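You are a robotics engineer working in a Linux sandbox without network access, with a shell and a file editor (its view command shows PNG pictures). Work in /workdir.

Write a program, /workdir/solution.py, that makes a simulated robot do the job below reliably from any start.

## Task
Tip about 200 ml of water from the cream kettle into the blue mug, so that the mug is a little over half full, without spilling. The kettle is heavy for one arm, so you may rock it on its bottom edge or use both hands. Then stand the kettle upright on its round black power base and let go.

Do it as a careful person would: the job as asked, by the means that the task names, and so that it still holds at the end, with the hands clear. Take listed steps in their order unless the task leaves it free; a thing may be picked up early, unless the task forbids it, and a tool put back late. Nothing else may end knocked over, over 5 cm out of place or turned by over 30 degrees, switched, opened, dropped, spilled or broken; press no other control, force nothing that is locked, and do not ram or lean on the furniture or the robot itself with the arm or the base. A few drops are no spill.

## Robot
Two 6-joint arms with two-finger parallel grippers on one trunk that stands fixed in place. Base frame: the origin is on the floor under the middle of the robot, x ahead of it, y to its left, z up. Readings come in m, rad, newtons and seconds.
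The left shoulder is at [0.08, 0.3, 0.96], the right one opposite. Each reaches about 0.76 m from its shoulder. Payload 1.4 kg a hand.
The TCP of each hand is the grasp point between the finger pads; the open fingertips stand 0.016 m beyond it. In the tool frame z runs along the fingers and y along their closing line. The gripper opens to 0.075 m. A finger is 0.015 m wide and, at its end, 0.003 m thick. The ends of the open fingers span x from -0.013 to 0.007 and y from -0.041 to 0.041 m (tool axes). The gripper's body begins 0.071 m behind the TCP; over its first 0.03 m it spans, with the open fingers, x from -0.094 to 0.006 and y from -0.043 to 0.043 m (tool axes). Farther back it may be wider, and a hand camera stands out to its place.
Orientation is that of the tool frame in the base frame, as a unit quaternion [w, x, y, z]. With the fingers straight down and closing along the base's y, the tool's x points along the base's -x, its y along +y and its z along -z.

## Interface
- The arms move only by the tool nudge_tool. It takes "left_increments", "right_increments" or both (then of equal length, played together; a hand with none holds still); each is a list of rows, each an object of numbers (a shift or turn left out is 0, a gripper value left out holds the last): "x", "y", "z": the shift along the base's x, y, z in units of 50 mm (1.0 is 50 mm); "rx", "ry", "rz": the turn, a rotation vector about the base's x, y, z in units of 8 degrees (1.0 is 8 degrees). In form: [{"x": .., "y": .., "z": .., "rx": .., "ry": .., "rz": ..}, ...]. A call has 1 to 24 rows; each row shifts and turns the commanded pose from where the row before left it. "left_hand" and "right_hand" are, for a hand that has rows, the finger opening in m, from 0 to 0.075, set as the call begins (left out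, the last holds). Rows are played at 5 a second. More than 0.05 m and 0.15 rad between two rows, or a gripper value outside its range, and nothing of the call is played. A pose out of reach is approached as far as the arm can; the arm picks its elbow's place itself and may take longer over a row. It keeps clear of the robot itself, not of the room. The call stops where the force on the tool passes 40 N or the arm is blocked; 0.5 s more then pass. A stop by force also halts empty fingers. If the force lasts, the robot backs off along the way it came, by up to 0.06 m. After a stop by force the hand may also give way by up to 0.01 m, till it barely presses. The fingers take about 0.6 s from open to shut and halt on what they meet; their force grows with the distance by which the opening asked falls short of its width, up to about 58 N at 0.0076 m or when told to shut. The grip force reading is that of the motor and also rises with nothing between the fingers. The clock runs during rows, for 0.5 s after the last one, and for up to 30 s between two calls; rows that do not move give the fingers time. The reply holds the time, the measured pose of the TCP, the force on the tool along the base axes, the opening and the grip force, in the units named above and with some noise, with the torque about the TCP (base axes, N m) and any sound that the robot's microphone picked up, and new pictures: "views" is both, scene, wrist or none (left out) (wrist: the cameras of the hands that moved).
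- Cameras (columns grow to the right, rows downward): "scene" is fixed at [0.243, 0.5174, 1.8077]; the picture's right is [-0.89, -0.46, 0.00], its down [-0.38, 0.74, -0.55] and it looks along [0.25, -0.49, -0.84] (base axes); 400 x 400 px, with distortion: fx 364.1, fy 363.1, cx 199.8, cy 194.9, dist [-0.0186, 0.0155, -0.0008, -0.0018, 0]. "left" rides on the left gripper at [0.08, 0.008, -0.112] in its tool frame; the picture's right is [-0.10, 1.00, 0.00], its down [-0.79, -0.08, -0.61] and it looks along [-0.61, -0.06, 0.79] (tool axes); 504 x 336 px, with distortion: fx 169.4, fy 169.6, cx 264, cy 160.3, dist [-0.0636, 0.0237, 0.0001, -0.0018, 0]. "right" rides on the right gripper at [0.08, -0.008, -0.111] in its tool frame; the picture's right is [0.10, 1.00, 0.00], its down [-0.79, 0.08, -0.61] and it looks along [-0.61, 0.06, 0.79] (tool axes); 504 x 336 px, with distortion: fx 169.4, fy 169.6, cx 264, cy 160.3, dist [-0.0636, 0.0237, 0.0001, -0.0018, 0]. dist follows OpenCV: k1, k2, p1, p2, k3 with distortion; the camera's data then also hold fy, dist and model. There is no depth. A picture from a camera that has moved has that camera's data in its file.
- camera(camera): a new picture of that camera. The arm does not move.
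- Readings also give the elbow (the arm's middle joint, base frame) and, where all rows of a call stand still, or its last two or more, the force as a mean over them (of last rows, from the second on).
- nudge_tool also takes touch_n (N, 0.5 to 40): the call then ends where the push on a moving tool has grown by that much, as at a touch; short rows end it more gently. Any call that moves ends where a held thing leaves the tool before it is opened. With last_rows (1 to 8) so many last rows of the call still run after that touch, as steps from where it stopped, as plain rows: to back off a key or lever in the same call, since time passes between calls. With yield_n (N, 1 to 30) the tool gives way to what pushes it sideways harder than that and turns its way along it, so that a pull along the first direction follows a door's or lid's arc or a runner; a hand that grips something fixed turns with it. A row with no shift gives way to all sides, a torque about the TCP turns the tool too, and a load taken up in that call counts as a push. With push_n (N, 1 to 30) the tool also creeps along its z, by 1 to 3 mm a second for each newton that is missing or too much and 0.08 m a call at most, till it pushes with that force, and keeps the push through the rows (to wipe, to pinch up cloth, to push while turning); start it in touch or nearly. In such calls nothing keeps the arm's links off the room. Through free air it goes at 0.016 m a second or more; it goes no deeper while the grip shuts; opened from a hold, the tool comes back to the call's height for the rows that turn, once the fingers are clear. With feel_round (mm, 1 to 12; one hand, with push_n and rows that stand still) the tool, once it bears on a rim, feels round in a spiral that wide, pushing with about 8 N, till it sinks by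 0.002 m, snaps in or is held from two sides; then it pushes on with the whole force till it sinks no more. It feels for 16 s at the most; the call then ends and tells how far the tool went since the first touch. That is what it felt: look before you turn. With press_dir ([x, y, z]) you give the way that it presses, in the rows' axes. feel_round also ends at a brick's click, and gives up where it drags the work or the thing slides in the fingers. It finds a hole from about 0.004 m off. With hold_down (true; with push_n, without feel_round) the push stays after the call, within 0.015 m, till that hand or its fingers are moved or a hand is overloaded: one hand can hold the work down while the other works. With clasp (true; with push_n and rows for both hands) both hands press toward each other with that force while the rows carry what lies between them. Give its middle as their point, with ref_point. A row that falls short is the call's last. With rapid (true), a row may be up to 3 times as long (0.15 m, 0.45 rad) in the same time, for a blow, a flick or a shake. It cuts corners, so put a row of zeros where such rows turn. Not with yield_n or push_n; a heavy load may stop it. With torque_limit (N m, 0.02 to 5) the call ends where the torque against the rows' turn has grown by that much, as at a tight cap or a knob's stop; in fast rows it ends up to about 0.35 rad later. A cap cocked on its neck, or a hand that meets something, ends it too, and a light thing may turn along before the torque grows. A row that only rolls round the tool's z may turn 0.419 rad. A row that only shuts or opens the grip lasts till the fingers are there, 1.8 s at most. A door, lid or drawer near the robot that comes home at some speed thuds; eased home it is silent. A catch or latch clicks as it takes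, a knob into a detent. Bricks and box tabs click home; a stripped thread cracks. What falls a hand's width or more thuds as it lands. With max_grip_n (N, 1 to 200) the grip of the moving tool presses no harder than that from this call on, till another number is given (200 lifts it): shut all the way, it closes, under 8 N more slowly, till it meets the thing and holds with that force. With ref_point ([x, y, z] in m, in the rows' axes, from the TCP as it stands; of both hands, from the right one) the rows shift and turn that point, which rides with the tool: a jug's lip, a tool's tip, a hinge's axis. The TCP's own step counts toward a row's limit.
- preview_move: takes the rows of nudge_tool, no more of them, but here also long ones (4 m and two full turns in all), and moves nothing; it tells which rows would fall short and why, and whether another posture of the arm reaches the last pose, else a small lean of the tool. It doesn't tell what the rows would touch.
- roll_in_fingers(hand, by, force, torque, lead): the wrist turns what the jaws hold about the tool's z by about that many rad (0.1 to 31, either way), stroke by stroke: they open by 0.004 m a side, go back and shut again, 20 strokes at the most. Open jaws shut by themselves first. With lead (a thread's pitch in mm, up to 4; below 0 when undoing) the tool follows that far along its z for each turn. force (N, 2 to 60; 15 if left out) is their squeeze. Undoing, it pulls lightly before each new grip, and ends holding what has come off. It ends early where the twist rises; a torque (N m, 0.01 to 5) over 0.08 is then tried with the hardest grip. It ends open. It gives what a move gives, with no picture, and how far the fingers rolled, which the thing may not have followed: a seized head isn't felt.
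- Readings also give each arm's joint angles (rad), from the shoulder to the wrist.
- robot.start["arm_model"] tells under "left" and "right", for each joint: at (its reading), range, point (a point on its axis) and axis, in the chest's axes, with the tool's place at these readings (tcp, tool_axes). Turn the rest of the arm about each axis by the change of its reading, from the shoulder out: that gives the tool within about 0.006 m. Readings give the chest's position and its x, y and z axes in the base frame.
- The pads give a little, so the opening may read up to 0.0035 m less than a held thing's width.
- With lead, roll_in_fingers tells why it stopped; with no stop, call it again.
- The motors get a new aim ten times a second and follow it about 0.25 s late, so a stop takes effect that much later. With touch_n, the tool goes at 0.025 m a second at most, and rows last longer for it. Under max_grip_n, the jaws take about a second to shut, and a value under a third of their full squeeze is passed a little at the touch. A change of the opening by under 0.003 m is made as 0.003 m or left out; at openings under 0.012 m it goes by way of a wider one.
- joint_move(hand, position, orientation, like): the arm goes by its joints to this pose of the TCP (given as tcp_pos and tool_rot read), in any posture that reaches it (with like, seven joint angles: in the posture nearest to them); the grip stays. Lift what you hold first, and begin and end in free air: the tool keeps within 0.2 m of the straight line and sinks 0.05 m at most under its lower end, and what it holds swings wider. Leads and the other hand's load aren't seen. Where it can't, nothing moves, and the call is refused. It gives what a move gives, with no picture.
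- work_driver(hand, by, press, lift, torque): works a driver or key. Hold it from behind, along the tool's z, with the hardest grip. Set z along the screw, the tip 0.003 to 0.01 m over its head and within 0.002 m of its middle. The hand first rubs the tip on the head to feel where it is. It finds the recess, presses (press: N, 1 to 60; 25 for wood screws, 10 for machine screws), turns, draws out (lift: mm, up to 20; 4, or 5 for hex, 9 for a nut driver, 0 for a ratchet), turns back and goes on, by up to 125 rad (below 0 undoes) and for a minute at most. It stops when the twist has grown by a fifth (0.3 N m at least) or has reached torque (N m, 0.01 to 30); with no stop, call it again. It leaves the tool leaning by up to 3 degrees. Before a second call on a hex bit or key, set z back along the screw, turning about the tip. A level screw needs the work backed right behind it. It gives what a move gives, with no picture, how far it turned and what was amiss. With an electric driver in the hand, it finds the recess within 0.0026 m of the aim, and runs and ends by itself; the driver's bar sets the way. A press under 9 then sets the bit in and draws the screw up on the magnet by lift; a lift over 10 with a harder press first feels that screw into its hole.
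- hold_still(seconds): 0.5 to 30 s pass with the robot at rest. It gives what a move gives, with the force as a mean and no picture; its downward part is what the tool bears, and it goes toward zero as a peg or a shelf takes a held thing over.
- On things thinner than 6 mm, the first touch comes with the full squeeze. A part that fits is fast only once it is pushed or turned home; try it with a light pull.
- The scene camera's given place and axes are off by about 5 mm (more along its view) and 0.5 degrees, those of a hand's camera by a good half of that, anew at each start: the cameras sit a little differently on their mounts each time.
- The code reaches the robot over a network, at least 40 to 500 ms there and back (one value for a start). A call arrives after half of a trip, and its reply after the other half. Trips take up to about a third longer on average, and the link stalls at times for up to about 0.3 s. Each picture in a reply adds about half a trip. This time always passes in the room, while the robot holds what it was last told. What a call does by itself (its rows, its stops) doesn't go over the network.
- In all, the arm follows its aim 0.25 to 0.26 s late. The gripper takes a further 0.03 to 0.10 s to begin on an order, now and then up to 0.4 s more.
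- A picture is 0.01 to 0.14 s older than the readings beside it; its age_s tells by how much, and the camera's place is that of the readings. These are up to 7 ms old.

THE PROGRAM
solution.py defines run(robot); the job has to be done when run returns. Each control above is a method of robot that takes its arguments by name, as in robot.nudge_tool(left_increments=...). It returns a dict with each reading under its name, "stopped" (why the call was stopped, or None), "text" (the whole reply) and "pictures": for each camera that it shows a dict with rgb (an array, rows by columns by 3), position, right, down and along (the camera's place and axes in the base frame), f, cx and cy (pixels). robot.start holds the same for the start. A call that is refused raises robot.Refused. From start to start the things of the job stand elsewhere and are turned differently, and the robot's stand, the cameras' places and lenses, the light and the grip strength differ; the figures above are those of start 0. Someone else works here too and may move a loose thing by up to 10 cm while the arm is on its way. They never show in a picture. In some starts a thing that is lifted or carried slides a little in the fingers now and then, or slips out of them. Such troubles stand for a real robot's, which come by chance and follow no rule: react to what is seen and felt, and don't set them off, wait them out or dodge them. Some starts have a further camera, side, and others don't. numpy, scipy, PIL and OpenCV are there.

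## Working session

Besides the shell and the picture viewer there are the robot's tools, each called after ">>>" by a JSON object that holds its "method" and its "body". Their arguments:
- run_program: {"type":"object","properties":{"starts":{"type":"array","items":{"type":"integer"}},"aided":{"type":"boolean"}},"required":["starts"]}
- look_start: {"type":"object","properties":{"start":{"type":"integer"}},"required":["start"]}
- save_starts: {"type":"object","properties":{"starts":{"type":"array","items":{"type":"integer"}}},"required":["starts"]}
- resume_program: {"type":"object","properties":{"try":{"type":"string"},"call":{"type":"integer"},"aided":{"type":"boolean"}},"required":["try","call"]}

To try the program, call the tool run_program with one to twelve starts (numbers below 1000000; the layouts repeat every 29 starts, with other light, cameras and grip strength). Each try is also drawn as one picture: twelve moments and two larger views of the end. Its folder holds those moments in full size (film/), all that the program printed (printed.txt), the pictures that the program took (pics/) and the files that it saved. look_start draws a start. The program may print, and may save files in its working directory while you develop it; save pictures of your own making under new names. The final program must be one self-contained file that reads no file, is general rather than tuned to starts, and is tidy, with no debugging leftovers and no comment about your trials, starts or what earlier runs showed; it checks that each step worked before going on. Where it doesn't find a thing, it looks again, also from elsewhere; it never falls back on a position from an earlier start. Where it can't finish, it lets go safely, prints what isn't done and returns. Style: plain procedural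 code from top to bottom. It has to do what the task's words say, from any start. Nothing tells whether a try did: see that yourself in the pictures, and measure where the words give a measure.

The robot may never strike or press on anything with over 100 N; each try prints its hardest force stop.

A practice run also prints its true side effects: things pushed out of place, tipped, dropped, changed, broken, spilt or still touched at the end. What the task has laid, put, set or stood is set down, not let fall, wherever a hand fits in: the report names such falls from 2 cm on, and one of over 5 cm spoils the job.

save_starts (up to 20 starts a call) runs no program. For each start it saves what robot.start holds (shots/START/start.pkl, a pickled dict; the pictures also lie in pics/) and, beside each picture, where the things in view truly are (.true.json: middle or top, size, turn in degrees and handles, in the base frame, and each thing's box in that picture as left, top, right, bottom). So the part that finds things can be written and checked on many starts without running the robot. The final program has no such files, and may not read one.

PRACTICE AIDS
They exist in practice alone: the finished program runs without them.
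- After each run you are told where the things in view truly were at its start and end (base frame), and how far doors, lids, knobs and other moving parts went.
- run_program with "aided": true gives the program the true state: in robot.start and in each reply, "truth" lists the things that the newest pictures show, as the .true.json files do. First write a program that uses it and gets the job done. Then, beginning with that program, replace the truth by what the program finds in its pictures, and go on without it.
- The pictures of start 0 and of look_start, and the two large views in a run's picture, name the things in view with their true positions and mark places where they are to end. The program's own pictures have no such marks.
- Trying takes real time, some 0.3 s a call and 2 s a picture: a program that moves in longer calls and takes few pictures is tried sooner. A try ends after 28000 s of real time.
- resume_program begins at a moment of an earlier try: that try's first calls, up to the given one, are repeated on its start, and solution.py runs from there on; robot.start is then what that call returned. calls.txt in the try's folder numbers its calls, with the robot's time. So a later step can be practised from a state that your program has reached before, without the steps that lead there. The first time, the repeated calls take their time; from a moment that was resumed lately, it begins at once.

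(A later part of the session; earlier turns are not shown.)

>>> {"method": "run_program", "body": {"starts": [250,251,252,253,254,255,256,257,258,259,260,261]}}

```text
start 250: the program ran to its end; ended at 399 s after 197 calls; force stops 0; side effects: none; picture: runs/088_start250/film.png
truly, at the start (base frame, m): kettle middle [0.76, 0.037, 0.974], turned -90.0 degrees; mug middle [0.397, 0.14, 0.907], turned 167.0 degrees; kettle base middle [0.76, 0.068, 0.871], turned -90.0 degrees; ukulele g string middle [0.428, -0.278, 0.929], slid to -0.0 (shut 0.0, open 0.003); bench tuner power key middle [0.564, -0.246, 0.882], slid to -0.0 (shut 0.0, open 0.002); ukulele c string middle [0.417, -0.278, 0.929], slid to -0.0 (shut 0.0, open 0.003); ukulele e string middle [0.405, -0.277, 0.929], slid to -0.0 (shut 0.0, open 0.003); ukulele a string middle [0.394, -0.277, 0.929], slid to -0.0 (shut 0.0, open 0.003); bench tuner middle [0.56, -0.2, 0.87], turned -90.0 degrees; metronome tempo knob middle [0.622, -0.21, 0.896], turned to 135.0 degrees (shut 0.0, open 270.0); ukulele middle [0.41, -0.291, 0.894], turned 178.0 degrees; foam windscreen middle [0.54, -0.48, 0.889]; ukulele g peg middle [0.446, -0.48, 0.898], turned to -0.0 degrees (shut -180.0, open 180.0); metronome run knob middle [0.622, -0.15, 0.896], turned to 0.0 degrees (shut 0.0, open 90.0); metronome rod middle [0.641, -0.18, 0.99], turned to -0.0 degrees (shut -30.0, open 30.0); parts scale middle [0.71, -0.36, 0.871], turned -90.0 degrees
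truly, at the end (base frame, m): kettle middle [0.734, 0.05, 0.974], turned -140.0 degrees; mug middle [0.397, 0.14, 0.907], turned 167.0 degrees; kettle base middle [0.759, 0.068, 0.871], turned -90.0 degrees; ukulele a peg middle [0.362, -0.477, 0.898], turned to 0.0 degrees (shut -180.0, open 180.0); ukulele e peg middle [0.36, -0.513, 0.898], turned to 0.0 degrees (shut -180.0, open 180.0); ukulele g peg middle [0.446, -0.48, 0.898], turned to -0.0 degrees (shut -180.0, open 180.0); ukulele a string middle [0.394, -0.277, 0.929], slid to -0.0 (shut 0.0, open 0.003); ukulele c peg middle [0.445, -0.516, 0.898], turned to -0.0 degrees (shut -180.0, open 180.0); ukulele e string middle [0.405, -0.277, 0.929], slid to -0.0 (shut 0.0, open 0.003); ukulele c string middle [0.417, -0.278, 0.929], slid to -0.0 (shut 0.0, open 0.003); ukulele g string middle [0.428, -0.278, 0.929], slid to -0.0 (shut 0.0, open 0.003); hand microphone middle [0.39, -0.679, 0.884], turned 95.0 degrees; foam windscreen middle [0.54, -0.48, 0.889]; hand microphone middle [0.49, -0.669, 0.884], turned 88.0 degrees; ukulele middle [0.41, -0.291, 0.894], turned 178.0 degrees; bench tuner power key middle [0.564, -0.246, 0.882], slid to -0.0 (shut 0.0, open 0.002)
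truly, parts that move: ukulele g string slides from 0 (shut) to 3 (open) mm: -0 at the start, -0 to -0 on the way, -0 at the end; bench tuner power key slides from 0 (shut) to 2 (open) mm: -0 at the start, -0 to -0 on the way, -0 at the end; ukulele c string slides from 0 (shut) to 3 (open) mm: -0 at the start, -0 to -0 on the way, -0 at the end; ukulele e string slides from 0 (shut) to 3 (open) mm: -0 at the start, -0 to -0 on the way, -0 at the end; ukulele a string slides from 0 (shut) to 3 (open) mm: -0 at the start, -0 to -0 on the way, -0 at the end; metronome tempo knob turns from 0 (shut) to 270 (open) degrees: 135 at the start, 135 to 135 on the way, 135 at the end; ukulele g peg turns from -180 (shut) to 180 (open) degrees: -0 at the start, -0 to -0 on the way, -0 at the end; metronome run knob turns from 0 (shut) to 90 (open) degrees: 0 at the start, 0 to 0 on the way, 0 at the end
Done: the kettle is on its base, and the water is seen to stand 58 mm high in the mug.

start 251: the program ran to its end; ended at 537 s after 250 calls; force stops 0; side effects: none; picture: runs/088_start251/film.png
truly, at the start (base frame, m): kettle middle [0.794, 0.068, 0.974], turned -45.0 degrees; mug middle [0.517, -0.146, 0.907], turned 70.0 degrees; kettle base middle [0.772, 0.091, 0.871], turned -45.0 degrees; ukulele middle [0.779, -0.41, 0.894], turned -137.0 degrees; cleaning sponge middle [0.587, -0.007, 0.875]; plug middle [0.511, 0.61, 0.886], turned -45.0 degrees; tap head middle [0.585, 0.514, 1.009], turned to 0.0 degrees (shut 0.0, open 85.0); ukulele a string middle [0.757, -0.412, 0.929], slid to -0.0 (shut 0.0, open 0.003); ukulele e string middle [0.765, -0.404, 0.929], slid to -0.0 (shut 0.0, open 0.003); ukulele g string middle [0.782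, -0.389, 0.929], slid to -0.0 (shut 0.0, open 0.003); picks drawer middle [0.748, -0.242, 0.66], slid to 0.0 (shut 0.0, open 0.35); bench tuner middle [0.82, -0.24, 0.87], turned -45.0 degrees; kettle switch middle [0.743, -0.017, 0.898], turned to 0.0 degrees (shut 0.0, open 14.0)
truly, at the end (base frame, m): kettle middle [0.74, 0.069, 0.974], turned -139.0 degrees; mug middle [0.517, -0.146, 0.907], turned 70.0 degrees; kettle base middle [0.764, 0.093, 0.871], turned -38.0 degrees; tap head middle [0.585, 0.514, 1.009], turned to 0.0 degrees (shut 0.0, open 85.0); room light switch rocker middle [0.414, 0.768, 1.243], turned to 7.0 degrees (shut -7.0, open 7.0); plug middle [0.511, 0.61, 0.886], turned -45.0 degrees
truly, parts that move: tap head turns from 0 (shut) to 85 (open) degrees: 0 at the start, 0 to 0 on the way, 0 at the end; ukulele a string slides from 0 (shut) to 3 (open) mm: -0 at the start, -0 to -0 on the way, -0 at the end; ukulele e string slides from 0 (shut) to 3 (open) mm: -0 at the start, -0 to -0 on the way, -0 at the end; ukulele g string slides from 0 (shut) to 3 (open) mm: -0 at the start, -0 to -0 on the way, -0 at the end; picks drawer slides from 0 (shut) to 350 (open) mm: 0 at the start, 0 to 0 on the way, 0 at the end; kettle switch turns from 0 (shut) to 14 (open) degrees: 0 at the start, 0 to 0 on the way, 0 at the end; room light switch rocker turns from -7 (shut) to 7 (open) degrees: 7 at the start, 7 to 7 on the way, 7 at the end; kettle lid turns from 0 (shut) to 82 (open) degrees: -0 at the start, -0 to 0.5 on the way, -0 at the end
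Done: the kettle is on its base, and the water is seen to stand 56 mm high in the mug.

start 252: the program ran to its end; ended at 508 s after 231 calls; force stops 0; side effects: none; picture: runs/088_start252/film.png
truly, at the start (base frame, m): kettle middle [0.76, -0.013, 0.974], turned -90.0 degrees; mug middle [0.427, 0.097, 0.907], turned -140.0 degrees; kettle base middle [0.76, 0.018, 0.871], turned -90.0 degrees; bench tuner power key middle [0.564, -0.296, 0.882], slid to -0.0 (shut 0.0, open 0.002); bench tuner middle [0.56, -0.25, 0.87], turned -90.0 degrees; ukulele g string middle [0.428, -0.328, 0.929], slid to -0.0 (shut 0.0, open 0.003); ukulele c string middle [0.417, -0.328, 0.929], slid to -0.0 (shut 0.0, open 0.003); ukulele e string middle [0.405, -0.327, 0.929], slid to -0.0 (shut 0.0, open 0.003); ukulele a string middle [0.394, -0.327, 0.929], slid to -0.0 (shut 0.0, open 0.003); ukulele middle [0.41, -0.341, 0.894], turned 178.0 degrees; metronome tempo knob middle [0.622, -0.26, 0.896], turned to 135.0 degrees (shut 0.0, open 270.0); metronome run knob middle [0.622, -0.2, 0.896], turned to 0.0 degrees (shut 0.0, open 90.0); metronome rod middle [0.641, -0.23, 0.99], turned to -0.0 degrees (shut -30.0, open 30.0); metronome middle [0.678, -0.23, 0.965], turned -90.0 degrees; parts scale tare key middle [0.64, -0.455, 0.884], slid to -0.0 (shut 0.0, open 0.002); foam windscreen middle [0.54, -0.53, 0.889]
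truly, at the end (base frame, m): kettle middle [0.735, 0.004, 0.974], turned -142.0 degrees; mug middle [0.427, 0.097, 0.907], turned -140.0 degrees; kettle base middle [0.758, 0.019, 0.871], turned -87.0 degrees; ukulele a peg middle [0.361, -0.527, 0.898], turned to 0.0 degrees (shut -180.0, open 180.0); ukulele e peg middle [0.36, -0.563, 0.898], turned to 0.0 degrees (shut -180.0, open 180.0); ukulele a string middle [0.394, -0.327, 0.929], slid to -0.0 (shut 0.0, open 0.003); ukulele e string middle [0.405, -0.327, 0.929], slid to -0.0 (shut 0.0, open 0.003); ukulele c string middle [0.417, -0.328, 0.929], slid to -0.0 (shut 0.0, open 0.003); ukulele g string middle [0.428, -0.328, 0.929], slid to -0.0 (shut 0.0, open 0.003); ukulele g peg middle [0.446, -0.53, 0.898], turned to -0.0 degrees (shut -180.0, open 180.0); ukulele c peg middle [0.445, -0.566, 0.898], turned to -0.0 degrees (shut -180.0, open 180.0); foam windscreen middle [0.54, -0.53, 0.889]; hand microphone middle [0.39, -0.729, 0.884], turned 95.0 degrees; ukulele middle [0.41, -0.341, 0.894], turned 178.0 degrees; hand microphone middle [0.49, -0.719, 0.884], turned 88.0 degrees; bench tuner power key middle [0.564, -0.296, 0.882], slid to -0.0 (shut 0.0, open 0.002)
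truly, parts that move: bench tuner power key slides from 0 (shut) to 2 (open) mm: -0 at the start, -0 to -0 on the way, -0 at the end; ukulele g string slides from 0 (shut) to 3 (open) mm: -0 at the start, -0 to -0 on the way, -0 at the end; ukulele c string slides from 0 (shut) to 3 (open) mm: -0 at the start, -0 to -0 on the way, -0 at the end; ukulele e string slides from 0 (shut) to 3 (open) mm: -0 at the start, -0 to -0 on the way, -0 at the end; ukulele a string slides from 0 (shut) to 3 (open) mm: -0 at the start, -0 to -0 on the way, -0 at the end; metronome tempo knob turns from 0 (shut) to 270 (open) degrees: 135 at the start, 135 to 135 on the way, 135 at the end; metronome run knob turns from 0 (shut) to 90 (open) degrees: 0 at the start, 0 to 0 on the way, 0 at the end; metronome rod turns from -30 (shut) to 30 (open) degrees: -0 at the start, -0 to -0 on the way, -0 at the end
Done: the kettle is on its base, and the water is seen to stand 56 mm high in the mug.

start 253: the program ran to its end; ended at 457 s after 208 calls; force stops 0; side effects: none; picture: runs/088_start253/film.png
truly, at the start (base frame, m): kettle middle [0.76, -0.063, 0.974], turned -90.0 degrees; mug middle [0.422, -0.005, 0.907], turned 83.0 degrees; kettle base middle [0.76, -0.032, 0.871], turned -90.0 degrees; ukulele a string middle [0.394, -0.377, 0.929], slid to -0.0 (shut 0.0, open 0.003); ukulele e string middle [0.405, -0.377, 0.929], slid to -0.0 (shut 0.0, open 0.003); ukulele c string middle [0.417, -0.378, 0.929], slid to -0.0 (shut 0.0, open 0.003); ukulele g string middle [0.428, -0.378, 0.929], slid to -0.0 (shut 0.0, open 0.003); ukulele e peg middle [0.36, -0.613, 0.898], turned to 0.0 degrees (shut -180.0, open 180.0); ukulele g peg middle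 [0.446, -0.58, 0.898], turned to -0.0 degrees (shut -180.0, open 180.0); ukulele c peg middle [0.445, -0.616, 0.898], turned to -0.0 degrees (shut -180.0, open 180.0); ukulele middle [0.41, -0.391, 0.894], turned 178.0 degrees; foam windscreen middle [0.54, -0.58, 0.889]; hand microphone middle [0.39, -0.779, 0.884], turned 95.0 degrees; bench tuner power key middle [0.564, -0.346, 0.882], slid to -0.0 (shut 0.0, open 0.002); cleaning sponge middle [0.56, 0.03, 0.875]; bench tuner middle [0.56, -0.3, 0.87], turned -90.0 degrees
truly, at the end (base frame, m): kettle middle [0.728, -0.044, 0.974], turned -150.0 degrees; mug middle [0.422, -0.005, 0.907], turned 83.0 degrees; kettle base middle [0.752, -0.032, 0.871], turned -81.0 degrees; ukulele a string middle [0.394, -0.377, 0.929], slid to -0.0 (shut 0.0, open 0.003); ukulele e string middle [0.405, -0.377, 0.929], slid to -0.0 (shut 0.0, open 0.003); ukulele c string middle [0.417, -0.378, 0.929], slid to -0.0 (shut 0.0, open 0.003); ukulele g string middle [0.428, -0.378, 0.929], slid to -0.0 (shut 0.0, open 0.003); ukulele a peg middle [0.362, -0.577, 0.898], turned to 0.0 degrees (shut -180.0, open 180.0); ukulele e peg middle [0.36, -0.613, 0.898], turned to 0.0 degrees (shut -180.0, open 180.0); ukulele g peg middle [0.446, -0.58, 0.898], turned to -0.0 degrees (shut -180.0, open 180.0); ukulele c peg middle [0.445, -0.616, 0.898], turned to -0.0 degrees (shut -180.0, open 180.0); ukulele middle [0.41, -0.391, 0.894], turned 178.0 degrees; foam windscreen middle [0.54, -0.58, 0.889]; bench tuner power key middle [0.564, -0.346, 0.882], slid to -0.0 (shut 0.0, open 0.002); hand microphone middle [0.39, -0.779, 0.884], turned 95.0 degrees; bench tuner middle [0.56, -0.3, 0.87], turned -90.0 degrees
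truly, parts that move: ukulele a string slides from 0 (shut) to 3 (open) mm: -0 at the start, -0 to -0 on the way, -0 at the end; ukulele e string slides from 0 (shut) to 3 (open) mm: -0 at the start, -0 to -0 on the way, -0 at the end; ukulele c string slides from 0 (shut) to 3 (open) mm: -0 at the start, -0 to -0 on the way, -0 at the end; ukulele g string slides from 0 (shut) to 3 (open) mm: -0 at the start, -0 to -0 on the way, -0 at the end; ukulele e peg turns from -180 (shut) to 180 (open) degrees: 0 at the start, 0 to 0 on the way, 0 at the end; ukulele g peg turns from -180 (shut) to 180 (open) degrees: -0 at the start, -0 to -0 on the way, -0 at the end; ukulele c peg turns from -180 (shut) to 180 (open) degrees: -0 at the start, -0 to -0 on the way, -0 at the end; bench tuner power key slides from 0 (shut) to 2 (open) mm: -0 at the start, -0 to -0 on the way, -0 at the end
The left arm stopped in row 24 (left hand): the arm was blocked; the commanded pose is now th
Done: the kettle is on its base, and the water is seen to stand 56 mm high in the mug.

start 254: the program ran to its end; ended at 552 s after 286 calls; force stops 0; side effects: none; picture: runs/088_start254/film.png
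truly, at the start (base frame, m): kettle middle [0.794, 0.068, 0.974], turned -45.0 degrees; mug middle [0.445, -0.14, 0.907], turned 153.0 degrees; kettle base middle [0.772, 0.091, 0.871], turned -45.0 degrees; ukulele middle [0.779, -0.41, 0.894], turned -137.0 degrees; cleaning sponge middle [0.587, -0.007, 0.875]; plug middle [0.511, 0.61, 0.886], turned -45.0 degrees; tap head middle [0.585, 0.514, 1.009], turned to 0.0 degrees (shut 0.0, open 85.0); ukulele a string middle [0.757, -0.412, 0.929], slid to -0.0 (shut 0.0, open 0.003); ukulele e string middle [0.765, -0.404, 0.929], slid to -0.0 (shut 0.0, open 0.003); ukulele c string middle [0.774, -0.397, 0.929], slid to -0.0 (shut 0.0, open 0.003); picks drawer middle [0.748, -0.242, 0.66], slid to 0.0 (shut 0.0, open 0.35); bench tuner middle [0.82, -0.24, 0.87], turned -45.0 degrees; kettle switch middle [0.743, -0.017, 0.898], turned to 0.0 degrees (shut 0.0, open 14.0)
truly, at the end (base frame, m): kettle middle [0.732, 0.077, 0.974], turned -138.0 degrees; mug middle [0.445, -0.14, 0.907], turned 153.0 degrees; kettle base middle [0.757, 0.095, 0.871], turned -32.0 degrees; tap head middle [0.585, 0.514, 1.009], turned to 0.0 degrees (shut 0.0, open 85.0); plug middle [0.511, 0.61, 0.886], turned -45.0 degrees
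truly, parts that move: tap head turns from 0 (shut) to 85 (open) degrees: 0 at the start, 0 to 0 on the way, 0 at the end; ukulele a string slides from 0 (shut) to 3 (open) mm: -0 at the start, -0 to -0 on the way, -0 at the end; ukulele e string slides from 0 (shut) to 3 (open) mm: -0 at the start, -0 to -0 on the way, -0 at the end; ukulele c string slides from 0 (shut) to 3 (open) mm: -0 at the start, -0 to -0 on the way, -0 at the end; picks drawer slides from 0 (shut) to 350 (open) mm: 0 at the start, 0 to 0 on the way, 0 at the end; kettle switch turns from 0 (shut) to 14 (open) degrees: 0 at the start, 0 to 0 on the way, 0 at the end; kettle lid turns from 0 (shut) to 82 (open) degrees: -0 at the start, -0 to 0.4 on the way, -0 at the end; metronome rod turns from -30 (shut) to 30 (open) degrees: -0 at the start, -0 to -0 on the way, -0 at the end
Done: the kettle is on its base, and the water is seen to stand 60 mm high in the mug.

start 255: the program ran to its end; ended at 496 s after 250 calls; force stops 0; side effects: none; picture: runs/088_start255/film.png
truly, at the start (base frame, m): kettle middle [0.76, -0.063, 0.974], turned -90.0 degrees; mug middle [0.434, -0.008, 0.907], turned -174.0 degrees; kettle base middle [0.76, -0.032, 0.871], turned -90.0 degrees; ukulele a string middle [0.394, -0.377, 0.929], slid to -0.0 (shut 0.0, open 0.003); ukulele e string middle [0.405, -0.377, 0.929], slid to -0.0 (shut 0.0, open 0.003); ukulele a peg middle [0.362, -0.577, 0.898], turned to 0.0 degrees (shut -180.0, open 180.0); ukulele c string middle [0.417, -0.378, 0.929], slid to -0.0 (shut 0.0, open 0.003); ukulele g string middle [0.428, -0.378, 0.929], slid to -0.0 (shut 0.0, open 0.003); ukulele e peg middle [0.36, -0.613, 0.898], turned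 to 0.0 degrees (shut -180.0, open 180.0); ukulele g peg middle [0.446, -0.58, 0.898], turned to -0.0 degrees (shut -180.0, open 180.0); ukulele c peg middle [0.445, -0.616, 0.898], turned to -0.0 degrees (shut -180.0, open 180.0); ukulele middle [0.41, -0.391, 0.894], turned 178.0 degrees; foam windscreen middle [0.54, -0.58, 0.889]; hand microphone middle [0.39, -0.779, 0.884], turned 95.0 degrees; bench tuner power key middle [0.564, -0.346, 0.882], slid to -0.0 (shut 0.0, open 0.002); bench tuner middle [0.56, -0.3, 0.87], turned -90.0 degrees
truly, at the end (base frame, m): kettle middle [0.726, -0.04, 0.974], turned -149.0 degrees; mug middle [0.434, -0.009, 0.907], turned -176.0 degrees; kettle base middle [0.752, -0.027, 0.871], turned -81.0 degrees; ukulele a string middle [0.394, -0.377, 0.929], slid to -0.0 (shut 0.0, open 0.003); ukulele e string middle [0.405, -0.377, 0.929], slid to -0.0 (shut 0.0, open 0.003); ukulele c string middle [0.417, -0.378, 0.929], slid to -0.0 (shut 0.0, open 0.003); ukulele g string middle [0.428, -0.378, 0.929], slid to -0.0 (shut 0.0, open 0.003); ukulele a peg middle [0.362, -0.577, 0.898], turned to 0.0 degrees (shut -180.0, open 180.0); ukulele e peg middle [0.36, -0.613, 0.898], turned to 0.0 degrees (shut -180.0, open 180.0); ukulele g peg middle [0.446, -0.58, 0.898], turned to -0.0 degrees (shut -180.0, open 180.0); ukulele c peg middle [0.445, -0.616, 0.898], turned to -0.0 degrees (shut -180.0, open 180.0); ukulele middle [0.41, -0.391, 0.894], turned 178.0 degrees; foam windscreen middle [0.54, -0.58, 0.889]; bench tuner power key middle [0.564, -0.346, 0.882], slid to -0.0 (shut 0.0, open 0.002); hand microphone middle [0.39, -0.779, 0.884], turned 95.0 degrees; bench tuner middle [0.56, -0.3, 0.87], turned -90.0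 degrees
truly, parts that move: ukulele a string slides from 0 (shut) to 3 (open) mm: -0 at the start, -0 to -0 on the way, -0 at the end; ukulele e string slides from 0 (shut) to 3 (open) mm: -0 at the start, -0 to -0 on the way, -0 at the end; ukulele a peg turns from -180 (shut) to 180 (open) degrees: 0 at the start, 0 to 0 on the way, 0 at the end; ukulele c string slides from 0 (shut) to 3 (open) mm: -0 at the start, -0 to -0 on the way, -0 at the end; ukulele g string slides from 0 (shut) to 3 (open) mm: -0 at the start, -0 to -0 on the way, -0 at the end; ukulele e peg turns from -180 (shut) to 180 (open) degrees: 0 at the start, 0 to 0 on the way, 0 at the end; ukulele g peg turns from -180 (shut) to 180 (open) degrees: -0 at the start, -0 to -0 on the way, -0 at the end; ukulele c peg turns from -180 (shut) to 180 (open) degrees: -0 at the start, -0 to -0 on the way, -0 at the end
The left arm stopped in row 4 (left hand): the arm was blocked (hand on something outside); t
The left arm stopped in row 24 (left hand): the arm was blocked; the commanded pose is now th
Done: the kettle is on its base, and the water is seen to stand 63 mm high in the mug.

start 256: the program ran to its end; ended at 412 s after 222 calls; force stops 0; side effects: none; picture: runs/088_start256/film.png
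truly, at the start (base frame, m): kettle middle [0.794, 0.068, 0.974], turned -45.0 degrees; mug middle [0.551, -0.118, 0.907], turned 131.0 degrees; kettle base middle [0.772, 0.091, 0.871], turned -45.0 degrees; ukulele middle [0.779, -0.41, 0.894], turned -137.0 degrees; cleaning sponge middle [0.587, -0.007, 0.875]; plug middle [0.511, 0.61, 0.886], turned -45.0 degrees; tap head middle [0.585, 0.514, 1.009], turned to 0.0 degrees (shut 0.0, open 85.0); ukulele a string middle [0.757, -0.412, 0.929], slid to -0.0 (shut 0.0, open 0.003); ukulele e string middle [0.765, -0.404, 0.929], slid to -0.0 (shut 0.0, open 0.003); ukulele c string middle [0.774, -0.397, 0.929], slid to -0.0 (shut 0.0, open 0.003); ukulele g string middle [0.782, -0.389, 0.929], slid to -0.0 (shut 0.0, open 0.003); picks drawer middle [0.748, -0.242, 0.66], slid to 0.0 (shut 0.0, open 0.35); bench tuner middle [0.82, -0.24, 0.87], turned -45.0 degrees; kettle switch middle [0.743, -0.017, 0.898], turned to 0.0 degrees (shut 0.0, open 14.0)
truly, at the end (base frame, m): kettle middle [0.745, 0.071, 0.974], turned -142.0 degrees; mug middle [0.551, -0.118, 0.907], turned 131.0 degrees; kettle base middle [0.765, 0.092, 0.871], turned -37.0 degrees; tap head middle [0.585, 0.514, 1.009], turned to 0.0 degrees (shut 0.0, open 85.0); room light switch rocker middle [0.414, 0.768, 1.243], turned to 7.0 degrees (shut -7.0, open 7.0)
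truly, parts that move: tap head turns from 0 (shut) to 85 (open) degrees: 0 at the start, 0 to 0 on the way, 0 at the end; ukulele a string slides from 0 (shut) to 3 (open) mm: -0 at the start, -0 to -0 on the way, -0 at the end; ukulele e string slides from 0 (shut) to 3 (open) mm: -0 at the start, -0 to -0 on the way, -0 at the end; ukulele c string slides from 0 (shut) to 3 (open) mm: -0 at the start, -0 to -0 on the way, -0 at the end; ukulele g string slides from 0 (shut) to 3 (open) mm: -0 at the start, -0 to -0 on the way, -0 at the end; picks drawer slides from 0 (shut) to 350 (open) mm: 0 at the start, 0 to 0 on the way, 0 at the end; kettle switch turns from 0 (shut) to 14 (open) degrees: 0 at the start, 0 to 0 on the way, 0 at the end; room light switch rocker turns from -7 (shut) to 7 (open) degrees: 7 at the start, 7 to 7 on the way, 7 at the end
Done: the kettle is on its base, and the water is reckoned to stand 58 mm high in the mug.

start 257: the program ran to its end; ended at 425 s after 221 calls; force stops 0; side effects: none; picture: runs/088_start257/film.png
truly, at the start (base frame, m): kettle middle [0.794, 0.068, 0.974], turned -45.0 degrees; mug middle [0.509, -0.102, 0.907], turned -97.0 degrees; kettle base middle [0.772, 0.091, 0.871], turned -45.0 degrees; ukulele middle [0.779, -0.41, 0.894], turned -137.0 degrees; cleaning sponge middle [0.587, -0.007, 0.875]; plug middle [0.511, 0.61, 0.886], turned -45.0 degrees; tap head middle [0.585, 0.514, 1.009], turned to 0.0 degrees (shut 0.0, open 85.0); ukulele a string middle [0.757, -0.412, 0.929], slid to -0.0 (shut 0.0, open 0.003); ukulele e string middle [0.765, -0.404, 0.929], slid to -0.0 (shut 0.0, open 0.003); ukulele c string middle [0.774, -0.397, 0.929], slid to -0.0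 (shut 0.0, open 0.003); ukulele g string middle [0.782, -0.389, 0.929], slid to -0.0 (shut 0.0, open 0.003); picks drawer middle [0.748, -0.242, 0.66], slid to 0.0 (shut 0.0, open 0.35); bench tuner middle [0.82, -0.24, 0.87], turned -45.0 degrees; kettle switch middle [0.743, -0.017, 0.898], turned to 0.0 degrees (shut 0.0, open 14.0)
truly, at the end (base frame, m): kettle middle [0.742, 0.075, 0.974], turned -139.0 degrees; mug middle [0.509, -0.102, 0.907], turned -97.0 degrees; kettle base middle [0.763, 0.092, 0.871], turned -36.0 degrees; tap head middle [0.585, 0.514, 1.009], turned to 0.0 degrees (shut 0.0, open 85.0); plug middle [0.511, 0.61, 0.886], turned -45.0 degrees
truly, parts that move: tap head turns from 0 (shut) to 85 (open) degrees: 0 at the start, 0 to 0 on the way, 0 at the end; ukulele a string slides from 0 (shut) to 3 (open) mm: -0 at the start, -0 to -0 on the way, -0 at the end; ukulele e string slides from 0 (shut) to 3 (open) mm: -0 at the start, -0 to -0 on the way, -0 at the end; ukulele c string slides from 0 (shut) to 3 (open) mm: -0 at the start, -0 to -0 on the way, -0 at the end; ukulele g string slides from 0 (shut) to 3 (open) mm: -0 at the start, -0 to -0 on the way, -0 at the end; picks drawer slides from 0 (shut) to 350 (open) mm: 0 at the start, 0 to 0 on the way, 0 at the end; kettle switch turns from 0 (shut) to 14 (open) degrees: 0 at the start, 0 to 0 on the way, 0 at the end; room light switch rocker turns from -7 (shut) to 7 (open) degrees: 7 at the start, 7 to 7 on the way, 7 at the end
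Done: the kettle is on its base, and the water is seen to stand 65 mm high in the mug.

start 258: the program ran to its end; ended at 412 s after 216 calls; force stops 0; side effects: none; picture: runs/088_start258/film.png
truly, at the start (base frame, m): kettle middle [0.76, 0.037, 0.974], turned -90.0 degrees; mug middle [0.44, 0.1, 0.907], turned -173.0 degrees; kettle base middle [0.76, 0.068, 0.871], turned -90.0 degrees; ukulele g string middle [0.428, -0.278, 0.929], slid to -0.0 (shut 0.0, open 0.003); bench tuner power key middle [0.564, -0.246, 0.882], slid to -0.0 (shut 0.0, open 0.002); ukulele c string middle [0.417, -0.278, 0.929], slid to -0.0 (shut 0.0, open 0.003); ukulele e string middle [0.405, -0.277, 0.929], slid to -0.0 (shut 0.0, open 0.003); ukulele a string middle [0.394, -0.277, 0.929], slid to -0.0 (shut 0.0, open 0.003); bench tuner middle [0.56, -0.2, 0.87], turned -90.0 degrees; metronome tempo knob middle [0.622, -0.21, 0.896], turned to 135.0 degrees (shut 0.0, open 270.0); ukulele middle [0.41, -0.291, 0.894], turned 178.0 degrees; foam windscreen middle [0.54, -0.48, 0.889]; ukulele g peg middle [0.446, -0.48, 0.898], turned to -0.0 degrees (shut -180.0, open 180.0); metronome run knob middle [0.622, -0.15, 0.896], turned to 0.0 degrees (shut 0.0, open 90.0); metronome rod middle [0.641, -0.18, 0.99], turned to -0.0 degrees (shut -30.0, open 30.0); ukulele c peg middle [0.445, -0.516, 0.898], turned to -0.0 degrees (shut -180.0, open 180.0)
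truly, at the end (base frame, m): kettle middle [0.734, 0.048, 0.974], turned -142.0 degrees; mug middle [0.44, 0.1, 0.907], turned -173.0 degrees; kettle base middle [0.759, 0.068, 0.871], turned -90.0 degrees; ukulele a peg middle [0.362, -0.477, 0.898], turned to 0.0 degrees (shut -180.0, open 180.0); ukulele e peg middle [0.36, -0.513, 0.898], turned to 0.0 degrees (shut -180.0, open 180.0); ukulele a string middle [0.394, -0.277, 0.929], slid to -0.0 (shut 0.0, open 0.003); ukulele g peg middle [0.446, -0.48, 0.898], turned to -0.0 degrees (shut -180.0, open 180.0); ukulele e string middle [0.405, -0.277, 0.929], slid to -0.0 (shut 0.0, open 0.003); ukulele c peg middle [0.445, -0.516, 0.898], turned to -0.0 degrees (shut -180.0, open 180.0); ukulele c string middle [0.417, -0.278, 0.929], slid to -0.0 (shut 0.0, open 0.003); ukulele g string middle [0.428, -0.278, 0.929], slid to -0.0 (shut 0.0, open 0.003); hand microphone middle [0.39, -0.679, 0.884], turned 95.0 degrees; foam windscreen middle [0.54, -0.48, 0.889]; hand microphone middle [0.49, -0.669, 0.884], turned 88.0 degrees; ukulele middle [0.41, -0.291, 0.894], turned 178.0 degrees; bench tuner power key middle [0.564, -0.246, 0.882], slid to -0.0 (shut 0.0, open 0.002)
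truly, parts that move: ukulele g string slides from 0 (shut) to 3 (open) mm: -0 at the start, -0 to -0 on the way, -0 at the end; bench tuner power key slides from 0 (shut) to 2 (open) mm: -0 at the start, -0 to -0 on the way, -0 at the end; ukulele c string slides from 0 (shut) to 3 (open) mm: -0 at the start, -0 to -0 on the way, -0 at the end; ukulele e string slides from 0 (shut) to 3 (open) mm: -0 at the start, -0 to -0 on the way, -0 at the end; ukulele a string slides from 0 (shut) to 3 (open) mm: -0 at the start, -0 to -0 on the way, -0 at the end; metronome tempo knob turns from 0 (shut) to 270 (open) degrees: 135 at the start, 135 to 135 on the way, 135 at the end; ukulele g peg turns from -180 (shut) to 180 (open) degrees: -0 at the start, -0 to -0 on the way, -0 at the end; metronome run knob turns from 0 (shut) to 90 (open) degrees: 0 at the start, 0 to 0 on the way, 0 at the end
Done: the kettle is on its base, and the water is seen to stand 59 mm high in the mug.

start 259: the program ran to its end; ended at 242 s after 151 calls; force stops 0; side effects: none; picture: runs/088_start259/film.png
truly, at the start (base frame, m): kettle middle [0.76, -0.063, 0.974], turned -90.0 degrees; mug middle [0.4, 0.041, 0.907], turned 154.0 degrees; kettle base middle [0.76, -0.032, 0.871], turned -90.0 degrees; ukulele a string middle [0.394, -0.377, 0.929], slid to -0.0 (shut 0.0, open 0.003); ukulele a peg middle [0.362, -0.577, 0.898], turned to 0.0 degrees (shut -180.0, open 180.0); ukulele e string middle [0.405, -0.377, 0.929], slid to -0.0 (shut 0.0, open 0.003); ukulele c string middle [0.417, -0.378, 0.929], slid to -0.0 (shut 0.0, open 0.003); ukulele g string middle [0.428, -0.378, 0.929], slid to -0.0 (shut 0.0, open 0.003); ukulele e peg middle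 [0.36, -0.613, 0.898], turned to 0.0 degrees (shut -180.0, open 180.0); ukulele g peg middle [0.446, -0.58, 0.898], turned to -0.0 degrees (shut -180.0, open 180.0); ukulele middle [0.41, -0.391, 0.894], turned 178.0 degrees; foam windscreen middle [0.54, -0.58, 0.889]; hand microphone middle [0.39, -0.779, 0.884], turned 95.0 degrees; bench tuner power key middle [0.564, -0.346, 0.882], slid to -0.0 (shut 0.0, open 0.002); bench tuner middle [0.56, -0.3, 0.87], turned -90.0 degrees; cleaning sponge middle [0.56, 0.03, 0.875]
truly, at the end (base frame, m): kettle middle [0.75, -0.06, 0.974], turned -101.0 degrees; mug middle [0.4, 0.041, 0.907], turned 154.0 degrees; kettle base middle [0.758, -0.033, 0.871], turned -88.0 degrees; ukulele a string middle [0.394, -0.377, 0.929], slid to -0.0 (shut 0.0, open 0.003); ukulele e string middle [0.405, -0.377, 0.929], slid to -0.0 (shut 0.0, open 0.003); ukulele c string middle [0.417, -0.378, 0.929], slid to -0.0 (shut 0.0, open 0.003); ukulele g string middle [0.428, -0.378, 0.929], slid to -0.0 (shut 0.0, open 0.003); ukulele a peg middle [0.362, -0.577, 0.898], turned to 0.0 degrees (shut -180.0, open 180.0); ukulele e peg middle [0.36, -0.613, 0.898], turned to 0.0 degrees (shut -180.0, open 180.0); ukulele g peg middle [0.446, -0.58, 0.898], turned to -0.0 degrees (shut -180.0, open 180.0); ukulele middle [0.41, -0.391, 0.894], turned 178.0 degrees; foam windscreen middle [0.54, -0.58, 0.889]; bench tuner power key middle [0.564, -0.346, 0.882], slid to -0.0 (shut 0.0, open 0.002); hand microphone middle [0.39, -0.779, 0.884], turned 95.0 degrees; bench tuner middle [0.56, -0.3, 0.87], turned -90.0 degrees; metronome rod middle [0.641, -0.28, 0.99], turned to -0.0 degrees (shut -30.0, open 30.0)
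truly, parts that move: ukulele a string slides from 0 (shut) to 3 (open) mm: -0 at the start, -0 to -0 on the way, -0 at the end; ukulele a peg turns from -180 (shut) to 180 (open) degrees: 0 at the start, 0 to 0 on the way, 0 at the end; ukulele e string slides from 0 (shut) to 3 (open) mm: -0 at the start, -0 to -0 on the way, -0 at the end; ukulele c string slides from 0 (shut) to 3 (open) mm: -0 at the start, -0 to -0 on the way, -0 at the end; ukulele g string slides from 0 (shut) to 3 (open) mm: -0 at the start, -0 to -0 on the way, -0 at the end; ukulele e peg turns from -180 (shut) to 180 (open) degrees: 0 at the start, 0 to 0 on the way, 0 at the end; ukulele g peg turns from -180 (shut) to 180 (open) degrees: -0 at the start, -0 to -0 on the way, -0 at the end; bench tuner power key slides from 0 (shut) to 2 (open) mm: -0 at the start, -0 to -0 on the way, -0 at the end
Done: the kettle is on its base, and the water is seen to stand 59 mm high in the mug.

start 260: the program ran to its end; ended at 599 s after 302 calls; force stops 0; side effects: none; picture: runs/088_start260/film.png
truly, at the start (base frame, m): kettle middle [0.794, 0.068, 0.974], turned -45.0 degrees; mug middle [0.476, -0.163, 0.907], turned -57.0 degrees; kettle base middle [0.772, 0.091, 0.871], turned -45.0 degrees; ukulele middle [0.779, -0.41, 0.894], turned -137.0 degrees; cleaning sponge middle [0.587, -0.007, 0.875]; plug middle [0.511, 0.61, 0.886], turned -45.0 degrees; tap head middle [0.585, 0.514, 1.009], turned to 0.0 degrees (shut 0.0, open 85.0); ukulele a string middle [0.757, -0.412, 0.929], slid to -0.0 (shut 0.0, open 0.003); ukulele e string middle [0.765, -0.404, 0.929], slid to -0.0 (shut 0.0, open 0.003); ukulele c string middle [0.774, -0.397, 0.929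], slid to -0.0 (shut 0.0, open 0.003); ukulele g string middle [0.782, -0.389, 0.929], slid to -0.0 (shut 0.0, open 0.003); picks drawer middle [0.748, -0.242, 0.66], slid to 0.0 (shut 0.0, open 0.35); bench tuner middle [0.82, -0.24, 0.87], turned -45.0 degrees; kettle switch middle [0.743, -0.017, 0.898], turned to 0.0 degrees (shut 0.0, open 14.0)
truly, at the end (base frame, m): kettle middle [0.733, 0.082, 0.974], turned -142.0 degrees; mug middle [0.476, -0.163, 0.907], turned -57.0 degrees; kettle base middle [0.757, 0.097, 0.871], turned -33.0 degrees; tap head middle [0.585, 0.514, 1.009], turned to 0.0 degrees (shut 0.0, open 85.0)
truly, parts that move: tap head turns from 0 (shut) to 85 (open) degrees: 0 at the start, 0 to 0 on the way, 0 at the end; ukulele a string slides from 0 (shut) to 3 (open) mm: -0 at the start, -0 to -0 on the way, -0 at the end; ukulele e string slides from 0 (shut) to 3 (open) mm: -0 at the start, -0 to -0 on the way, -0 at the end; ukulele c string slides from 0 (shut) to 3 (open) mm: -0 at the start, -0 to -0 on the way, -0 at the end; ukulele g string slides from 0 (shut) to 3 (open) mm: -0 at the start, -0 to -0 on the way, -0 at the end; picks drawer slides from 0 (shut) to 350 (open) mm: 0 at the start, 0 to 0 on the way, 0 at the end; kettle switch turns from 0 (shut) to 14 (open) degrees: 0 at the start, 0 to 0 on the way, 0 at the end; kettle lid turns from 0 (shut) to 82 (open) degrees: -0 at the start, -0 to 0.3 on the way, -0 at the end
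Done: the kettle is on its base, and the water is seen to stand 58 mm high in the mug.

start 261: the program ran to its end; ended at 352 s after 197 calls; force stops 0; side effects: none; picture: runs/088_start261/film.png
truly, at the start (base frame, m): kettle middle [0.794, 0.139, 0.974], turned -45.0 degrees; mug middle [0.434, -0.067, 0.907], turned -178.0 degrees; kettle base middle [0.772, 0.161, 0.871], turned -45.0 degrees; ukulele middle [0.779, -0.339, 0.894], turned -137.0 degrees; cleaning sponge middle [0.587, 0.064, 0.875]; tap head middle [0.585, 0.585, 1.009], turned to 0.0 degrees (shut 0.0, open 85.0); ukulele a string middle [0.757, -0.342, 0.929], slid to -0.0 (shut 0.0, open 0.003); ukulele e string middle [0.765, -0.334, 0.929], slid to -0.0 (shut 0.0, open 0.003); ukulele c string middle [0.774, -0.326, 0.929], slid to -0.0 (shut 0.0, open 0.003); ukulele g string middle [0.782, -0.318, 0.929], slid to -0.0 (shut 0.0, open 0.003); plug middle [0.511, 0.68, 0.886], turned -45.0 degrees; kettle switch middle [0.743, 0.054, 0.898], turned to 0.0 degrees (shut 0.0, open 14.0); picks drawer middle [0.748, -0.171, 0.66], slid to 0.0 (shut 0.0, open 0.35); bench tuner middle [0.82, -0.17, 0.87], turned -45.0 degrees; kettle lid middle [0.775, 0.159, 1.075], turned to -0.0 degrees (shut 0.0, open 82.0)
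truly, at the end (base frame, m): kettle middle [0.741, 0.135, 0.974], turned -135.0 degrees; mug middle [0.434, -0.067, 0.907], turned -178.0 degrees; kettle base middle [0.762, 0.158, 0.871], turned -34.0 degrees; tap head middle [0.585, 0.585, 1.009], turned to 0.0 degrees (shut 0.0, open 85.0); plug middle [0.511, 0.68, 0.886], turned -45.0 degrees; room light switch rocker middle [0.414, 0.838, 1.243], turned to 7.0 degrees (shut -7.0, open 7.0)
truly, parts that move: tap head turns from 0 (shut) to 85 (open) degrees: 0 at the start, 0 to 0 on the way, 0 at the end; ukulele a string slides from 0 (shut) to 3 (open) mm: -0 at the start, -0 to -0 on the way, -0 at the end; ukulele e string slides from 0 (shut) to 3 (open) mm: -0 at the start, -0 to -0 on the way, -0 at the end; ukulele c string slides from 0 (shut) to 3 (open) mm: -0 at the start, -0 to -0 on the way, -0 at the end; ukulele g string slides from 0 (shut) to 3 (open) mm: -0 at the start, -0 to -0 on the way, -0 at the end; kettle switch turns from 0 (shut) to 14 (open) degrees: 0 at the start, 0 to 0 on the way, 0 at the end; picks drawer slides from 0 (shut) to 350 (open) mm: 0 at the start, 0 to 0 on the way, 0 at the end; kettle lid turns from 0 (shut) to 82 (open) degrees: -0 at the start, -0 to 0.8 on the way, -0 at the end
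Done: the kettle is on its base, and the water is seen to stand 59 mm high in the mug.
```

```bash
cd /workdir && cat dev/level.py && python dev/level.py 088; ls view/a.png; cat runs/088_start255/printed.txt
```

```text
# level.py RUN [starts]: the mug after the pour, and its far inner wall unrolled with a mm scale
import sys,glob,json,os,re,warnings
warnings.simplefilter('ignore')
exec(open('/workdir/solution.py').read())
def load(f):
    p=json.load(open(f[:-4]+'.json')); p['rgb']=cv2.imread(f)[...,::-1].copy(); cam=f.split('_')[-1][:-4]
    p={k:np.array(v,float) if k in('position','right','down','along') else v for k,v in p.items()}
    rgb=cv2.GaussianBlur(p['rgb'].astype(np.float32),(0,0),0.7); light=cv2.GaussianBlur(rgb.mean(2),(0,0),12)+30
    p['layers']=np.dstack([rgb.mean(2)/light,(rgb[...,0]-rgb[...,2])/light,np.ones(light.shape)]).astype(np.float32)
    p['camera'],p['joints']=cam,None
    return p
tiles=[]
runs=sorted(glob.glob(f'/workdir/runs/{sys.argv[1]}_start*'))
if sys.argv[2:]: runs=[r for r in runs if r.split('start')[-1] in sys.argv[2:]]
for run in runs:
    fs=sorted(glob.glob(run+'/pics/*.png')); num=lambda f:int(os.path.basename(f).split('_')[0]); cam=lambda f:f.split('_')[-1][:-4]
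    trip=[fs[i:i+3] for i in range(len(fs)-2) if cam(fs[i]) in('left','right') and cam(fs[i])==cam(fs[i+1])==cam(fs[i+2]) and num(fs[i+2])-num(fs[i])==2]
    if not trip: print(run,'no level pictures'); continue
    state.update(errors=np.zeros(48),doubt=np.diag(np.tile(np.r_[np.zeros(6),np.full(3,3*DEG),.012,.012,.012],4)**2))
    last=[f for f in fs if cam(f)=='scene'][-1]
    mug=search(load(last),standing_mug,mug_likeness)
    if mug is None: mug=search(load([f for f in fs if cam(f)=='scene'][1]),standing_mug,mug_likeness)
    pics=[load(f) for f in trip[-1]]; p=pics[0]
    m=fit([p],standing_mug,mug,[.002,.002,.1],50,12)
    if m is None: print(run,'no fit'); m=mug
    rgb=np.mean([q['rgb'] for q in pics],0).astype(np.float32); c=true_camera(p,state['errors']); foot=np.r_[m[:2],BENCH]; eye=c['position']-foot
    hs=np.arange(0.1,0.0199,-0.00025); ang=np.linspace(-70,70,220)*DEG+bearing(-eye)
    pts=0.035*np.c_[np.cos(ang),np.sin(ang),0*ang][None]+hs[:,None,None]*UP
    uv=project(c,foot+pts).astype(np.float32); w=cv2.remap(rgb,uv[...,0],uv[...,1],cv2.INTER_CUBIC)
    lo,hi=np.percentile(w[40:220,50:170],[1,99]); w=np.clip((w-lo)/(hi-lo)*190+35,0,255).astype(np.uint8)[...,::-1].copy()
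    w=cv2.copyMakeBorder(w,0,0,36,0,cv2.BORDER_CONSTANT)
    for h in range(30,100,5):
        y=int((100-h)*4); cv2.line(w,(26 if h%10==0 else 31,y),(40,y),(0,255,255),1)
        if h%10==0: cv2.putText(w,str(h),(2,y+5),0,0.5,(0,255,255),1)
    u=project(c,np.r_[m[:2],0.945]+ring(0.06,0,8)); mid=u.mean(0); r=int(np.abs(u-mid).max())
    cr=cv2.getRectSubPix(rgb,(2*r,2*r),tuple(map(float,mid))); cr=np.clip(cr*210/np.percentile(cr,99),0,255).astype(np.uint8)[...,::-1]
    cr=cv2.resize(cr,(256,190+66),interpolation=cv2.INTER_CUBIC)
    said=re.findall(r'(seen|reckoned) to stand (\d+)',open(run+'/printed.txt').read())
    cv2.putText(cr,run.split('start')[-1],(4,16),0,0.6,(0,255,255),2); print(run[-12:],said)
    tiles.append(np.vstack([cr,w]))
while len(tiles)%5: tiles.append(0*tiles[0])
cv2.imwrite('/workdir/view/a.png',np.vstack([np.hstack(tiles[i:i+5]) for i in range(0,len(tiles),5)]))
088_start250 [('seen', '58')]
088_start251 [('seen', '56')]
088_start252 [('seen', '56')]
088_start253 [('seen', '56')]
088_start254 [('seen', '60')]
088_start255 [('seen', '63')]
088_start256 [('reckoned', '58')]
088_start257 [('seen', '65')]
088_start258 [('seen', '59')]
088_start259 [('seen', '59')]
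088_start260 [('seen', '58')]
088_start261 [('seen', '59')]
view/a.png
The left arm stopped in row 4 (left hand): the arm was blocked (hand on something outside); t
The left arm stopped in row 24 (left hand): the arm was blocked; the commanded pose is now th
Done: the kettle is on its base, and the water is seen to stand 63 mm high in the mug.
```

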